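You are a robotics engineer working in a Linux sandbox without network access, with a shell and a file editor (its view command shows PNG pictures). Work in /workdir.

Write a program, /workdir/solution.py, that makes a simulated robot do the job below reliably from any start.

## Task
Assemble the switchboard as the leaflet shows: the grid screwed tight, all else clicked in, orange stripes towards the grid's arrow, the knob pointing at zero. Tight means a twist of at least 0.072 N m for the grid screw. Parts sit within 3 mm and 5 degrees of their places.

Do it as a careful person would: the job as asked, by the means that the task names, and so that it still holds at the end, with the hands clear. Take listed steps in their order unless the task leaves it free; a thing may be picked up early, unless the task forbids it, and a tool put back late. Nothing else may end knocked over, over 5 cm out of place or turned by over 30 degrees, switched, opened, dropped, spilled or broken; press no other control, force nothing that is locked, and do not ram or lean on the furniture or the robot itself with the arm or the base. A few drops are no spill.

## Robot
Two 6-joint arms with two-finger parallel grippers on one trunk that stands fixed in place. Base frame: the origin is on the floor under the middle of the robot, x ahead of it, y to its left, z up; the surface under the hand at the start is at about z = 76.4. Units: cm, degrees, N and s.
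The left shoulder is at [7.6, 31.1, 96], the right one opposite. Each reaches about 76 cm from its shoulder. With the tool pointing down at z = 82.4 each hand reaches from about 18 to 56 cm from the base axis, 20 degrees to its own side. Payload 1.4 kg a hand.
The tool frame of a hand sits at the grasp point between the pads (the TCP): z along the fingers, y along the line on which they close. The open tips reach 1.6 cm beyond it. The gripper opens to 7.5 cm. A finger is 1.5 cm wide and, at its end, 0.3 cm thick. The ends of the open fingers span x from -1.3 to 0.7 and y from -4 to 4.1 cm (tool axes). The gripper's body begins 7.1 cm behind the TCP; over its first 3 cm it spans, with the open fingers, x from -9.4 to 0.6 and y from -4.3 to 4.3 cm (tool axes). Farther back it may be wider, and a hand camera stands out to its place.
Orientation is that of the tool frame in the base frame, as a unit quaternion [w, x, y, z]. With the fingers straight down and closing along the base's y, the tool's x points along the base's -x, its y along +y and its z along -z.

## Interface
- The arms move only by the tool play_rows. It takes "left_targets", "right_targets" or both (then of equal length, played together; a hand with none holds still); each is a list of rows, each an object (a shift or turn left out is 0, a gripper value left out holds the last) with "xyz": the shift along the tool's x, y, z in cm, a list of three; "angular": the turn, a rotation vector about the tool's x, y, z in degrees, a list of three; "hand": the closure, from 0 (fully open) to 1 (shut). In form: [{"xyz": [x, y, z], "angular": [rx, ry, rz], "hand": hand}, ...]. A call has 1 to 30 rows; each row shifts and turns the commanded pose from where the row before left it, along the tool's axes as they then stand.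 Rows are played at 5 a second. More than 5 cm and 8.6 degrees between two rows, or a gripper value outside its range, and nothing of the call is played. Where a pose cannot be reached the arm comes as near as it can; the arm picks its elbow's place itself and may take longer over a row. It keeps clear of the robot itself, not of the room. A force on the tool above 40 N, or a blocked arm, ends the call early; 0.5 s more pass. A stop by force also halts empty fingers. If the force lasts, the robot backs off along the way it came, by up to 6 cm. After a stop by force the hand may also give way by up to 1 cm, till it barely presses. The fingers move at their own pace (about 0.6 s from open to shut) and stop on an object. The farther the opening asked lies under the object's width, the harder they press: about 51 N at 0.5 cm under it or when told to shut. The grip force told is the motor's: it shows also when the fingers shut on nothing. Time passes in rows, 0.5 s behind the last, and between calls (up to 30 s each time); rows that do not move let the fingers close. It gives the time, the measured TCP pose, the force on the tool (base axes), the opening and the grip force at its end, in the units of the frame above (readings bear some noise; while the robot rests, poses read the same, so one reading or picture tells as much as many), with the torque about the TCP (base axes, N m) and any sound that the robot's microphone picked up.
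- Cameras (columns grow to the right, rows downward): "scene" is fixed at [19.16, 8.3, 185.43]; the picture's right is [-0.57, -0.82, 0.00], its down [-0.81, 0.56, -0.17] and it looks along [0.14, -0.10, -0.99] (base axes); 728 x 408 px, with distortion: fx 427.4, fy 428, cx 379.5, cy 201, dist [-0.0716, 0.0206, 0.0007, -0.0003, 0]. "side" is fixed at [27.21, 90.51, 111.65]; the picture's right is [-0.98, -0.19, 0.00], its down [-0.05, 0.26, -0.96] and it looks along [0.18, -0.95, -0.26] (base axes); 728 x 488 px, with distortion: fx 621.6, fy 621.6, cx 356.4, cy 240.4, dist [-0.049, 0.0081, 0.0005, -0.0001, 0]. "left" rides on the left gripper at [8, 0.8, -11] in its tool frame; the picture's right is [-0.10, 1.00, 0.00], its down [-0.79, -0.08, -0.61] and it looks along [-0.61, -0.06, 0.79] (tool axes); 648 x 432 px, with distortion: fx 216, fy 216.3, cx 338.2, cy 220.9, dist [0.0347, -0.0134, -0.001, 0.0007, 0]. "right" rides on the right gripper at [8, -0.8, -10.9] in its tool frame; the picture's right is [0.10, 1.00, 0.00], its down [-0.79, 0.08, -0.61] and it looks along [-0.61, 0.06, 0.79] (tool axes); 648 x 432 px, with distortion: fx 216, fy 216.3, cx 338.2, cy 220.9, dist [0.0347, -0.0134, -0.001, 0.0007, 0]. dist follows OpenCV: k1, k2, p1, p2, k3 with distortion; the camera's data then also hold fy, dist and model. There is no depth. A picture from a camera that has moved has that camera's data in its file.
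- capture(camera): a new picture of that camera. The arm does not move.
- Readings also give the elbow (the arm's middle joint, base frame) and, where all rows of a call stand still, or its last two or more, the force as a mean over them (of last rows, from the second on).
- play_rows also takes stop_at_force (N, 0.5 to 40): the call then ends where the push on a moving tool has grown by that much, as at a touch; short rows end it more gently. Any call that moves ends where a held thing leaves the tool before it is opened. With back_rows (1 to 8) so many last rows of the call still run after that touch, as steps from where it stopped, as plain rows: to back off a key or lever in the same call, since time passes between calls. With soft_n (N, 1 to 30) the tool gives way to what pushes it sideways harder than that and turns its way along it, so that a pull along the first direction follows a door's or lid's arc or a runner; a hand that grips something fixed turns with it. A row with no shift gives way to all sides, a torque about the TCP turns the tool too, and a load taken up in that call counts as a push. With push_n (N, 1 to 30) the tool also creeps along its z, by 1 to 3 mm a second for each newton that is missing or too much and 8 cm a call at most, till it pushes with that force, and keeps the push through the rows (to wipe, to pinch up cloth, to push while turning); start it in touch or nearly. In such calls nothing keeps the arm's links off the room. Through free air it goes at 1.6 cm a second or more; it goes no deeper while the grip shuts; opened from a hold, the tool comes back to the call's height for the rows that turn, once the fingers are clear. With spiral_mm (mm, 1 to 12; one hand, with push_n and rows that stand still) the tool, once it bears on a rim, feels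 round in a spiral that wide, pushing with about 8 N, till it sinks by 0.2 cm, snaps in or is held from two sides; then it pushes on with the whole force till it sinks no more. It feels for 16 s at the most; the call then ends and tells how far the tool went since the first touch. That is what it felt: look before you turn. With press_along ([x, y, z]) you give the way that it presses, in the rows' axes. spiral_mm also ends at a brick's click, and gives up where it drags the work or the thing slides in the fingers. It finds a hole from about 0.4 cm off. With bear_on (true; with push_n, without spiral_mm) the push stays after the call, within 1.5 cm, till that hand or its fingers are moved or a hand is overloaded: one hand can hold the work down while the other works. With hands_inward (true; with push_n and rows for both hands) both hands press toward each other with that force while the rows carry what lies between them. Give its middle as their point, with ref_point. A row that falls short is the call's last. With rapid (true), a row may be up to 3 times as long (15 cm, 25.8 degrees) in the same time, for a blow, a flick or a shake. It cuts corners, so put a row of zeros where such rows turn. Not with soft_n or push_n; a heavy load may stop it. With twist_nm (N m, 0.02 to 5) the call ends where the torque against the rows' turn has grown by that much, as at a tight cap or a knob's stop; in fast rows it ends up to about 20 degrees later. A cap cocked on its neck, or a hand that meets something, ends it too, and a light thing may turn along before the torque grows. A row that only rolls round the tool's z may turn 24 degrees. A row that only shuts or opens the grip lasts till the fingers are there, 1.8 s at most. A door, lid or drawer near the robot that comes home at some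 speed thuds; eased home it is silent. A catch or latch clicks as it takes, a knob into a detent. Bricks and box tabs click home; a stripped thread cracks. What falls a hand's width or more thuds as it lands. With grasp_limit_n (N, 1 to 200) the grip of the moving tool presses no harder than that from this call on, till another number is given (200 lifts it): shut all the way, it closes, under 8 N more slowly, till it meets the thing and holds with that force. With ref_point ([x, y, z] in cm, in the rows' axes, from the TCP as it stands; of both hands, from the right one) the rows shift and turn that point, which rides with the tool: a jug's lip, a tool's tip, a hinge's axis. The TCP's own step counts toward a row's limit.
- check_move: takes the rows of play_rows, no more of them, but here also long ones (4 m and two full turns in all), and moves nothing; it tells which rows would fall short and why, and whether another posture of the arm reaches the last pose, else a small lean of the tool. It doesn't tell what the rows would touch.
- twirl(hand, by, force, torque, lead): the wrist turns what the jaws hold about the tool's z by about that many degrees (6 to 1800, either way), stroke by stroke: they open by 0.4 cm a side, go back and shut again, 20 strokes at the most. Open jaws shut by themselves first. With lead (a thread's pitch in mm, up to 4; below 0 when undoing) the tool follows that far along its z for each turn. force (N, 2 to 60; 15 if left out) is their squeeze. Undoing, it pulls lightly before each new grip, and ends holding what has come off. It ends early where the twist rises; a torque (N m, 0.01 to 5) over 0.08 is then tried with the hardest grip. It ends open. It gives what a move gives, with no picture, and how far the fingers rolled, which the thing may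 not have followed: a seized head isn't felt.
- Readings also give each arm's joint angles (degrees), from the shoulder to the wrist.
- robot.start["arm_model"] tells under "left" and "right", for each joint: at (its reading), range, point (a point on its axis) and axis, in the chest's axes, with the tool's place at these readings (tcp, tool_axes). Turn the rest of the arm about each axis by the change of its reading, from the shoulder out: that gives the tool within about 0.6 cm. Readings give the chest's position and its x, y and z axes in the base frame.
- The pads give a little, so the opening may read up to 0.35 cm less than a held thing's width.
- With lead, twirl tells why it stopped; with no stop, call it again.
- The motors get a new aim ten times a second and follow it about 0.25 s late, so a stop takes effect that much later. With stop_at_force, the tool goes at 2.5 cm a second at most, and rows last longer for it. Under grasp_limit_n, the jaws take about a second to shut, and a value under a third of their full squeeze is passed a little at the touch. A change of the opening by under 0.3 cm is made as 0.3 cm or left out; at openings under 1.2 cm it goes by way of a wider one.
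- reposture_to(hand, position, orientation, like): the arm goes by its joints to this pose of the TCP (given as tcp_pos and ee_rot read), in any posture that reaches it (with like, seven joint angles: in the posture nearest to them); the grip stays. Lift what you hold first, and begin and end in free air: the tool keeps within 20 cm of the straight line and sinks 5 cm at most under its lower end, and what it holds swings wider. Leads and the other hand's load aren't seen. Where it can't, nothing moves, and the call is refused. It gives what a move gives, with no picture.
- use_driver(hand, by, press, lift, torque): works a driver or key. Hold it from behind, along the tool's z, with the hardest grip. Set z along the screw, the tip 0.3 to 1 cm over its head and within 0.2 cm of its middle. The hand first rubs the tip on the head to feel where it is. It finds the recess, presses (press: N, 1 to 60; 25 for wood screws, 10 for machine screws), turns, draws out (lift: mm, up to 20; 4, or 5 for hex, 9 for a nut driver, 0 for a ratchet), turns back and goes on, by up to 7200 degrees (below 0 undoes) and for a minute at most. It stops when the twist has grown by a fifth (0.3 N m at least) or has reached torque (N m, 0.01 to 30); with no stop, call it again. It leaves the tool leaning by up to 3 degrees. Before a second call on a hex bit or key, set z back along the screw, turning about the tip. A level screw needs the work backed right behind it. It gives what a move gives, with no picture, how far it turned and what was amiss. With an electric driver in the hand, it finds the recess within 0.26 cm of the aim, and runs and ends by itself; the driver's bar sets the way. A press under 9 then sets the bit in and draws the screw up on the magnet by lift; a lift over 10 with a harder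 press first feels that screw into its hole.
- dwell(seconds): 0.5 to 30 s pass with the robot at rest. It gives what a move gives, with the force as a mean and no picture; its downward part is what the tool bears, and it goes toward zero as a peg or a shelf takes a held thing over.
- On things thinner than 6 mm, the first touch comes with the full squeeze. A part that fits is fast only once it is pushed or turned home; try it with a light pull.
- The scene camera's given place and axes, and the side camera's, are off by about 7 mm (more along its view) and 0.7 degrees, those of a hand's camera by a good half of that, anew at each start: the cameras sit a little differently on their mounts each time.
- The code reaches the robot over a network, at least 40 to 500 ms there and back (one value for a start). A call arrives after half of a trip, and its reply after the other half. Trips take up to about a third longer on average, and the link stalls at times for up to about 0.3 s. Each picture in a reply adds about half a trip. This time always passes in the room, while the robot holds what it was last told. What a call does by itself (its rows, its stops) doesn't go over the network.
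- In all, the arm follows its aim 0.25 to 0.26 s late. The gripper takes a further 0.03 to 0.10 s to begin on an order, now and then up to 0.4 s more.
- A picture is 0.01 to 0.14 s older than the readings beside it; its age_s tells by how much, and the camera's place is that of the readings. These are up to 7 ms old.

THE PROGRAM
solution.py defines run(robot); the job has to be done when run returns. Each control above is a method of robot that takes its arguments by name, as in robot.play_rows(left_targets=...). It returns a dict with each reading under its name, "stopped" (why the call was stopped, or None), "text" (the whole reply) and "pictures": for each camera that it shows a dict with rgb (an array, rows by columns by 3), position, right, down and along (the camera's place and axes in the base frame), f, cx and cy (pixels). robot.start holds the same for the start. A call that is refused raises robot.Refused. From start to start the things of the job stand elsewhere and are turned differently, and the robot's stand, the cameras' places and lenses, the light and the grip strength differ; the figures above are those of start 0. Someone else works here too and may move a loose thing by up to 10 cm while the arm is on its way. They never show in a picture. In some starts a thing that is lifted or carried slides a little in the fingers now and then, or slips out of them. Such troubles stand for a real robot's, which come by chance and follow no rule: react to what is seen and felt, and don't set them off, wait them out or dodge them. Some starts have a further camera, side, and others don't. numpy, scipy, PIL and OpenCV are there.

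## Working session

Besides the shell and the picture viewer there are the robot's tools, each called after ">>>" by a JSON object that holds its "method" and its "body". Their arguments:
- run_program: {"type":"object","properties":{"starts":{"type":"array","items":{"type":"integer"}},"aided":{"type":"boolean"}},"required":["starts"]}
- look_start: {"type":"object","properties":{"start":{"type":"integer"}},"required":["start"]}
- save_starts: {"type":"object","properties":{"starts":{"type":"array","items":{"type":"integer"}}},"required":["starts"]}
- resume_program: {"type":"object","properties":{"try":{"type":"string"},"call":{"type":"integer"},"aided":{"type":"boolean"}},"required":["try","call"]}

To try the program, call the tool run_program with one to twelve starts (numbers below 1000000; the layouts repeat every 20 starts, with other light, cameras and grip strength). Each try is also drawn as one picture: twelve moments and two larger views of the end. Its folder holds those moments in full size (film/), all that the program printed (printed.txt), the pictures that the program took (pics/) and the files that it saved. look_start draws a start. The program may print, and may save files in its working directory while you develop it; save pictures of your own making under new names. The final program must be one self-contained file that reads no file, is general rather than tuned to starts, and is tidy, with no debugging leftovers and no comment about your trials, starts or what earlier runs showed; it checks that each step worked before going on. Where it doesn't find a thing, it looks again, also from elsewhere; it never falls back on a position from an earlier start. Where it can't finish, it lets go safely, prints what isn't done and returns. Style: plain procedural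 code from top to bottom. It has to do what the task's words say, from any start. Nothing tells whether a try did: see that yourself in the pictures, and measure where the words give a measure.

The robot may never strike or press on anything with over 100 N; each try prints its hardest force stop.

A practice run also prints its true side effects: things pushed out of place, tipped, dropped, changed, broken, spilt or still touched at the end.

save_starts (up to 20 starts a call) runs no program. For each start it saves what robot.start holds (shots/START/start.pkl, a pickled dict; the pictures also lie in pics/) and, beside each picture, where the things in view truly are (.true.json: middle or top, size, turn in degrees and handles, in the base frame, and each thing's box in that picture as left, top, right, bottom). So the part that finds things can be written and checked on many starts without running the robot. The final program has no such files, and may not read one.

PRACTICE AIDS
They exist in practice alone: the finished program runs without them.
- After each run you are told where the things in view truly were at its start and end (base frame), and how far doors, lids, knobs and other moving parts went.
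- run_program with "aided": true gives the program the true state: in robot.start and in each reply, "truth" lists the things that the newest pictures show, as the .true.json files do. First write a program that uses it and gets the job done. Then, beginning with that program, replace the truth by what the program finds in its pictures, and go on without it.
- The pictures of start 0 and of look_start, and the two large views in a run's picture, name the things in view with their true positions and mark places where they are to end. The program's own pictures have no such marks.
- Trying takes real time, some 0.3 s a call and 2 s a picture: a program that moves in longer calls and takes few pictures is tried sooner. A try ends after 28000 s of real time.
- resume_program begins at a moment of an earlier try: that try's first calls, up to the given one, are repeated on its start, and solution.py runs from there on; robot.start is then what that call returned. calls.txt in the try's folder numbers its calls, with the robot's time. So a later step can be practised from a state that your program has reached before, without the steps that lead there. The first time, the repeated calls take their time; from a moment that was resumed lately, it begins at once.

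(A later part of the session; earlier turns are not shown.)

```bash
cd /workdir; for d in runs/043_start*; do echo "== ${d##*start}: $(grep -E 'FIT .* -> False|TIGHTEN -> False|AUDIT|TIME UP|Traceback|Not done|END' $d/log.txt | sed -E 's/ +c[0-9]+ +/ /; s/cpu [0-9]+$//' | tr '\n' ';' | tr -s ' ' | cut -c1-420)"; done
```

```text
== 20:  390 FIT screw -> False ; 1713 AUDIT scr? indicator [-0.13 -0.02 0.05] yaw 0.0 tilt 2 fuse [-0.02 0.01 0.1 ] yaw 0.0 tilt 2; 1720 END cpu 209 pics 232;
== 21:  952 FIT screw -> False ; 1111 FIT screw -> False ; 2116 FIT rocker -> False ; 3389 FIT socket -> False ; 3952 FIT plate -> False ; 3962 AUDIT grid [ 0.02 0.3 -0.2 ] yaw 0.0 tilt 5 plate [-54.18 -42.22 -3.5 ] yaw -75.0 tilt 3 knob [0.01 0.4 0.25] yaw -1.0 tilt 5 screw [ 0.01 0.11 -0.3 ] yaw 0 tilt 5 scr? rocker [-0.04 0.3 -0.4 ] yaw 0.0 tilt 4 rocker [0.1 0.4 0.1] yaw 0.0 tilt 11 rocker [-0.02 0.29 0. ] yaw 0.0 tilt 
== 23:  514 FIT screw -> False ; 1303 AUDIT screw [-6.1 -7.2 -2.9] yaw 0 tilt 78 rocker [-0.1 0.1 0.1] yaw 0.0 tilt 1 indicator [-0. 0.1 0.15] yaw 0.0 tilt 2 fuse [-0.1 0.1 0.1] yaw 0.0 tilt 2; 1309 END cpu 192 pics 196;
== 24:  485 FIT screw -> False ; 816 FIT screw -> False ; 1517 AUDIT scr? screw [-1.66 -7.07 -2.9 ] yaw 0 tilt 78 fuse [ 0.1 -0.03 0.1 ] yaw 0.0 tilt 2; 1524 END cpu 232 pics 235;
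== 26:  510 FIT screw -> False ; 1742 AUDIT scr? scr?; 1749 END cpu 202 pics 223;
== 28:  480 FIT screw -> False ; 1635 AUDIT scr? fuse [0.2 0.06 0. ] yaw 0.0 tilt 0 socket [0.17 0.07 0. ] yaw 0.0 tilt 0; 1640 END cpu 238 pics 258;
== 29:  615 FIT screw -> False ; 1682 AUDIT scr? rocker [ 0.05 -0.07 0. ] yaw 1.0 tilt 2 rocker [ 0.09 -0.07 0. ] yaw 0.0 tilt 2 indicator [ 0.21 -0.07 -0.05] yaw 0.0 tilt 0 fuse [ 0.1 -0.03 0.1 ] yaw 0.0 tilt 2 socket [ 0.17 -0.03 0. ] yaw 0.0 tilt 0; 1689 END cpu 208 pics 230;
== 30:  578 FIT screw -> False ; 752 FIT screw -> False ; 1747 AUDIT screw [-6.38 7.08 -2.9 ] yaw 0 tilt 78 scr?; 1753 END cpu 237 pics 247;
== 31:  569 FIT screw -> False ; 829 FIT screw -> False ; 866 TIGHTEN -> False box[33.9, 7.0, 79.1] yaw 1 tilt 0 TRUE d[-0.15 0.75 3.33] yaw -67 tilt 78; 1830 AUDIT knob [0.08 0.08 0.05] yaw -5.0 tilt 0 screw [ 4.32 -0.21 0.7 ] yaw 0 tilt 78 rocker [0.1 0.1 0.1] yaw 0.0 tilt 1 rocker [0.13 0.08 0.1 ] yaw 0.0 tilt 1 indicator [ 0.09 0.15 -0.05] yaw 0.0 tilt 0; 1837 END cpu 337 pics 238;
== 35:  551 FIT screw -> False ; 932 FIT screw -> False ; 1679 AUDIT knob [ 0.13 -0.13 0.05] yaw 1.0 tilt 0 screw [-7.47 5.43 -2.9 ] yaw 0 tilt 78 scr? rocker [ 0.15 -0.07 0.1 ] yaw 1.0 tilt 2 rocker [ 0.2 -0.07 0.1 ] yaw 0.0 tilt 1 indicator [ 0.21 -0.07 0.05] yaw 0.0 tilt 1 fuse [ 0.2 -0.14 0. ] yaw 0.0 tilt 1 regulator [ 0.13 -0.13 0. ] yaw 0.0 tilt 0; 1685 END cpu 244 pics 269;
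== 36:  385 FIT screw -> False ; 709 FIT screw -> False ; 1329 AUDIT screw [ 5.11 7.01 -2.9 ] yaw 0 tilt 78 scr? rocker [ 0.07 -0.16 0. ] yaw -1.0 tilt 1 rocker [ 0.16 -0.13 0. ] yaw 0.0 tilt 1 rocker [ 0.1 -0.15 0. ] yaw 0.0 tilt 1 rocker [ 0.13 -0.14 0. ] yaw 0.0 tilt 1; 1334 END cpu 396 pics 224;
== 39:  537 FIT screw -> False ; 750 FIT screw -> False ; 1014 FIT rocker -> False ; 1435 FIT indicator -> False ; 1696 AUDIT scr? screw [ 7.55 -4.81 -2.9 ] yaw 0 tilt 78 rocker [ 0.18 -0.01 0. ] yaw 0.0 tilt 0 rocker [0.1 2.59 0.1 ] yaw 0.0 tilt 1 indicator [-3.13 21.78 -2.25] yaw 36.0 tilt 0; 1703 END cpu 308 pics 297;
```

```bash
cd /workdir
W=150 ./sec 043 24 screw 0 | head -60
```

```text
c10 calibrate left True
c24 calibrate right True
c36 ready True board[41.0, 7.0, 77.2] yaw 0 tilt 0 box[35.3, 7.0, 79.1] yaw -0 tilt 0 [0. 0.62 0.34 -3.52 2.81 1.51] [-0.58 0.32 0.27 0.19 -1. 0.] [-0
c36 == state ready
c36 seek grid plate driver knob rocker rocker rocker rocker indicator fuse socket regulator
c47 seek -> True
c47 grid[48.7, 31.6, 79.0] yaw 0 tilt 1 TRUE d[-0.11 0.22 -0.13] yaw 0 tilt 0
c47 plate[49.5, -18.3, 78.8] yaw 0 tilt 1 TRUE d[0.41 0.12 -0.1] yaw 0 tilt 0
c47 driver[48.3, 6.8, 78.7] yaw -2 tilt 1 
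c47 knob[26.6, -15.8, 78.3] yaw -174 tilt 6 TRUE d[0.18 -0.07 -0.14] yaw -170 tilt 0
c47 rocker[33.8, 27.9, 79.1] yaw -1 tilt 3 TRUE d[-0.08 -0.05 -0.06] yaw 0 tilt 0
c47 rocker[33.8, 39.4, 79.2] yaw -1 tilt 1 TRUE d[-0.22 0.06 -0.14] yaw 0 tilt 0
c47 rocker[33.8, 33.6, 79.2] yaw -0 tilt 2 TRUE d[-0.19 0.04 -0.13] yaw 0 tilt 0
c47 rocker[33.8, 22.1, 79.1] yaw -0 tilt 2 TRUE d[-0.05 -0.05 -0.06] yaw 0 tilt 0
c47 indicator[20.3, -7.7, 77.7] yaw -65 tilt 83 TRUE d[0.37 -0.13 -0.02] yaw 115 tilt 90
c47 fuse[20.2, -15.2, 77.8] yaw -66 tilt 92 TRUE d[0.2 -0.19 -0.14] yaw -65 tilt 90
c47 socket[18.8, -24.6, 78.0] yaw -180 tilt 2 TRUE d[0.38 -0.15 -0.12] yaw -179 tilt 0
c47 regulator[37.3, -21.9, 79.2] yaw 0 tilt 2 TRUE d[0.33 0.05 -0.08] yaw 0 tilt 0
c47 seek screw screw
c51 seek -> True
c51 screw[54.5, -2.0, 78.1] yaw -0 tilt 0 TRUE d[0.04 0.08 0.03] yaw 0 tilt 0
c51 screw[54.4, 2.4, 78.1] yaw -0 tilt 0 TRUE d[0.04 0.04 0.01] yaw 0 tilt 0
c51 == state 51grid
c51 FIT grid
c56 inspect True grid[48.8, 31.6, 78.8] yaw 0 tilt 0 TRUE d[-0.23 0.09 0.03] yaw 0 tilt 0
c56 plan left HOME cost 1.1 tilt 6 hold 6 w1.3 open 2.9 pad [0.15 1.35] away [0. 0. 3.5]
c64 take True w 1.31 g 55.2 slip [0.08 0. -0.04 -0.19 0.02 -0.02] TRUE d[-0.22 0.07 -0.1] yaw 0 tilt 0
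c72 line_up True off [0.03 0.07 0.78 0.06 0.17 -0.] TRUE d[0.07 -0.07 -0.02] yaw 1 tilt 0
c75 press 4 lev [3. -2. -0.] drift 0.05 bend 0.2 F 3 h 0.05
c81 off_seat 0.10 0.4 TRUE d[0.03 -0.08 0.08] yaw 0 tilt 0
```

```bash
cd /workdir; cat > scr <<'E'
#!/bin/bash
for d in runs/$1_start${2:-*}; do echo "== ${d##*start}: $(sed -n '/FIT screw/,$p' $d/log.txt | sed '/FIT rocker/q' | grep -E 'sink|line_up|plan |FIT screw ->|take False|inspect False|put_home True|TIGHTEN ->' | sed -E 's/^ *[0-9]+ c[0-9]+ +//; s/sink 0.([0-9]+) .* F (-?[0-9]+) h /s\1:/; s/line_up (T|F)(rue|alse) off.*/LU\1/; s/plan (l|r)(eft|ight) (H|s)(OME|tage) cost ([0-9.]+) tilt ([0-9]+) hold ([0-9]+).*pad \[([^ ]*) .*/P\3-t\6-h\7-\8/; s/put_home True.*TRUE d/OUT/; s/ TRUE.*//; s/FIT screw -> (True|False).*/=>\1 |/; s/ yaw.*//; s/take False.*/takeX/; s/inspect False.*/inspX/; s/TIGHTEN -> (True|False).*/TI\1/' | tr '\n' ' ' | tr -s ' ' | cut -c1-${W:-520})"; done
E
chmod +x scr; ./scr 043
```

```text
== 20: PH-t40-h40-0.1 s42:0.65 LUF PH-t49-h28-0.52 s42:0.79 LUF PH-t48-h28-0.4 takeX PH-t48-h28-0.4 takeX PH-t44-h32-0.52 s42:0.61 LUF =>False | PH-t36-h36-0.1 s42:0.84 LUT s38:1.30 s38:0.52 s05:0.49 s38:0.79 s38:0.55 s05:0.53 s38:0.73 s38:0.55 s05:0.55 s42:1.22 LUT s38:1.05 s38:1.10 s38:1.09 s38:1.07 s38:0.55 s05:0.32 s38:0.55 s05:0.34 s42:0.94 LUF PH-t48-h28-0.4 s42:0.75 LUF PH-t49-h28-0.4 s42:0.64 LUF PH-t40-h36-0.15 s42:0.71 LUT s38:0.96 s38:0.42 s05:0.39 s38:1.06 s38:1.01 s38:1.04 s38:1.03 s42:1.04 LUT s38:0.47 s05:0
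== 21: PH-t24-h24-0.15 s42:0.77 LUT s38:0.45 s05:0.50 s38:0.39 s05:0.48 s38:0.57 s05:0.44 s38:0.50 s05:0.56 s38:0.53 s05:0.48 s38:0.48 s05:0.40 LUF inspX plan NONE plan NONE plan NONE =>False | Ps-t42-h120-0.52 takeX Ps-t40-h116-0.4 takeX Ps-t43-h120-0.4 takeX Ps-t38-h116-0.52 takeX Ps-t43-h120-0.4 Ps-t5-h84-0.15 takeX =>False | 
== 23: PH-t24-h24-0.52 s42:0.83 LUT s38:0.54 s05:0.27 OUT[ 0. -0.02 0.02] =>True | Ps-t43-h136-0.4 PH-t51-h28-0.4 s42:0.74 LUF PH-t49-h28-0.4 s42:0.64 LUF PH-t51-h24-0.4 s42:0.82 LUF PH-t51-h28-0.52 s42:0.70 LUF PH-t50-h24-0.4 s42:0.91 LUF =>False | TITrue 
== 24: PH-t20-h20-0.1 s42:0.71 LUF PH-t48-h28-0.4 s42:0.70 LUF PH-t48-h32-0.52 s42:0.61 LUF PH-t45-h36-0.52 s42:0.66 LUF PH-t47-h32-0.52 s42:0.64 LUF =>False | PH-t20-h20-0.1 s42:0.75 LUF PH-t44-h32-0.52 s42:0.86 LUF PH-t49-h28-0.4 s42:0.75 LUF PH-t49-h28-0.4 s42:0.70 LUF Ps-t9-h68-0.4 PH-t44-h32-0.52 s42:0.75 LUF =>False | 
== 26: Ps-t43-h136-0.4 PH-t47-h28-0.4 s42:0.81 LUF PH-t45-h32-0.52 s42:0.77 LUF PH-t46-h32-0.52 s42:0.64 LUF PH-t43-h36-0.52 s42:0.60 LUF PH-t51-h24-0.4 s42:0.64 LUF =>False | Ps-t38-h116-0.4 Ps-t16-h92--0.33 inspX PH-t48-h28-0.4 s42:0.80 LUF PH-t50-h24-0.4 s42:0.83 LUT s38:0.47 s05:0.42 s38:0.54 s05:0.43 s38:0.60 s05:0.61 s38:0.56 s05:0.42 s38:0.63 s38:0.48 s05:0.38 s42:1.03 LUF PH-t48-h28-0.52 s42:0.76 LUT s38:0.61 s05:0.27 OUT[-0.03 0.1 0.01] =>True | TITrue 
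== 28: Ps-t34-h144-0.4 Ps-t6-h72-0.4 PH-t47-h32-0.52 takeX PH-t47-h32-0.52 s42:0.64 LUF PH-t47-h32-0.52 takeX PH-t48-h28-0.52 s42:0.42 LUF PH-t45-h32-0.52 s42:0.47 LUF =>False | Ps-t37-h76-0.52 inspX inspX PH-t44-h32-0.52 s42:1.00 LUT s38:0.99 s38:0.97 s38:0.41 s05:0.35 s38:0.53 s05:0.27 OUT[ 0.07 -0.07 0. ] =>True | TITrue 
== 29: Ps-t48-h84-0.52 Ps-t3-h76-0.15 PH-t48-h28-0.4 s42:0.70 LUF PH-t44-h32-0.52 s42:0.75 LUF PH-t49-h28-0.52 s42:0.81 LUT s38:0.47 s05:0.34 s38:0.71 s38:0.53 s05:0.34 s38:0.60 s05:0.34 s38:0.51 s05:0.53 s38:0.54 s05:0.33 s42:1.05 LUT s38:0.41 s05:0.41 s38:0.50 s05:0.39 s38:0.53 s05:0.36 s38:0.50 s05:0.37 s38:0.57 s05:0.62 s38:0.63 s42:1.13 LUT s38:0.33 s05:0.24 OUT[ 0.1 -0.01 -0.02] =>True | PH-t36-h36-0.1 takeX PH-t36-h36-0.1 takeX PH-t36-h36-0.1 takeX PH-t36-h36-0.1 takeX PH-t36-h36-0.1 takeX =>False | TITrue 
== 30: Ps-t39-h72-0.52 PH-t47-h32-0.52 s42:0.44 LUF PH-t49-h28-0.52 s42:0.53 LUF PH-t47-h32-0.52 s42:0.55 LUF PH-t43-h36-0.52 s42:0.53 LUF PH-t47-h32-0.52 s42:0.51 LUF =>False | Ps-t15-h76-0.52 PH-t50-h28-0.52 s42:0.47 LUF PH-t48-h32-0.52 takeX PH-t47-h32-0.52 takeX PH-t48-h28-0.4 takeX PH-t49-h24-0.4 takeX =>False | 
== 31: Ps-t33-h112-0.4 takeX Ps-t30-h108-0.4 takeX PH-t40-h36-0.52 s42:0.95 LUT s38:0.55 s05:0.25 OUT[ 0.36 -0.4 0.13] =>True | PH-t20-h20-0.1 s42:0.70 LUF PH-t48-h28-0.4 s42:0.88 LUT s38:0.50 s05:0.23 OUT[-0.09 0.1 -0. ] =>True | PH-t56-h20-0.4 takeX Ps-t11-h84-0.4 takeX PH-t57-h32-0.52 takeX Ps-t29-h112-0.52 takeX Ps-t31-h108-0.52 takeX =>False | Ps-t15-h80-0.52 Ps-t15-h80-0.52 takeX inspX inspX plan NONE plan NONE plan NONE inspX inspX inspX =>False | TIFalse TITrue 
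== 35: Ps-t51-h128-0.4 Ps-t6-h84-0.15 takeX Ps-t6-h84-0.15 PH-t50-h28-0.52 s42:0.62 LUF PH-t49-h32-0.52 s42:0.65 LUF PH-t45-h36-0.52 s42:0.51 LUF PH-t49-h32-0.52 s42:0.54 LUF =>False | Ps-t41-h120-0.52 PH-t51-h28-0.52 s42:0.47 LUF PH-t48-h32-0.52 s42:0.66 LUF PH-t48-h32-0.52 s42:0.53 LUT s38:1.07 s38:1.00 s38:1.01 s38:1.04 s38:1.06 s38:1.02 s42:1.45 LUF PH-t51-h28-0.52 s42:0.71 LUT s38:0.74 s38:0.80 s38:0.80 s38:0.90 s38:0.76 s38:0.72 s42:1.28 LUF PH-t48-h32-0.52 s42:0.56 LUF =>False | 
== 36: PH-t38-h16-0.52 PH-t38-h16-0.52 takeX Ps-t32-h92-0.52 Ps-t32-h92-0.52 Ps-t32-h92-0.52 takeX inspX inspX plan NONE plan NONE plan NONE inspX Ps-t16-h96-0.52 takeX Ps-t22-h100-0.4 takeX =>False | Ps-t18-h96-0.15 PH-t48-h28-0.4 takeX inspX Ps-t25-h100-0.4 PH-t47-h32-0.52 s42:0.84 LUF PH-t47-h32-0.52 s42:0.58 LUF PH-t47-h32-0.52 s42:0.72 LUF Ps-t7-h72-0.15 PH-t44-h36-0.52 s42:0.55 LUF =>False | 
== 39: Ps-t44-h136-0.52 PH-t47-h32-0.52 s42:0.79 LUF PH-t47-h32-0.52 s42:0.67 LUF PH-t49-h32-0.52 s42:0.49 LUF PH-t46-h32-0.52 s42:0.54 LUF PH-t46-h32-0.52 s42:0.68 LUF =>False | Ps-t31-h48-0.4 takeX PH-t33-h44-0.15 s42:0.58 LUF PH-t42-h36-0.52 s42:0.71 LUF PH-t48-h28-0.4 s42:0.72 LUF PH-t47-h32-0.52 takeX =>False | 
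```

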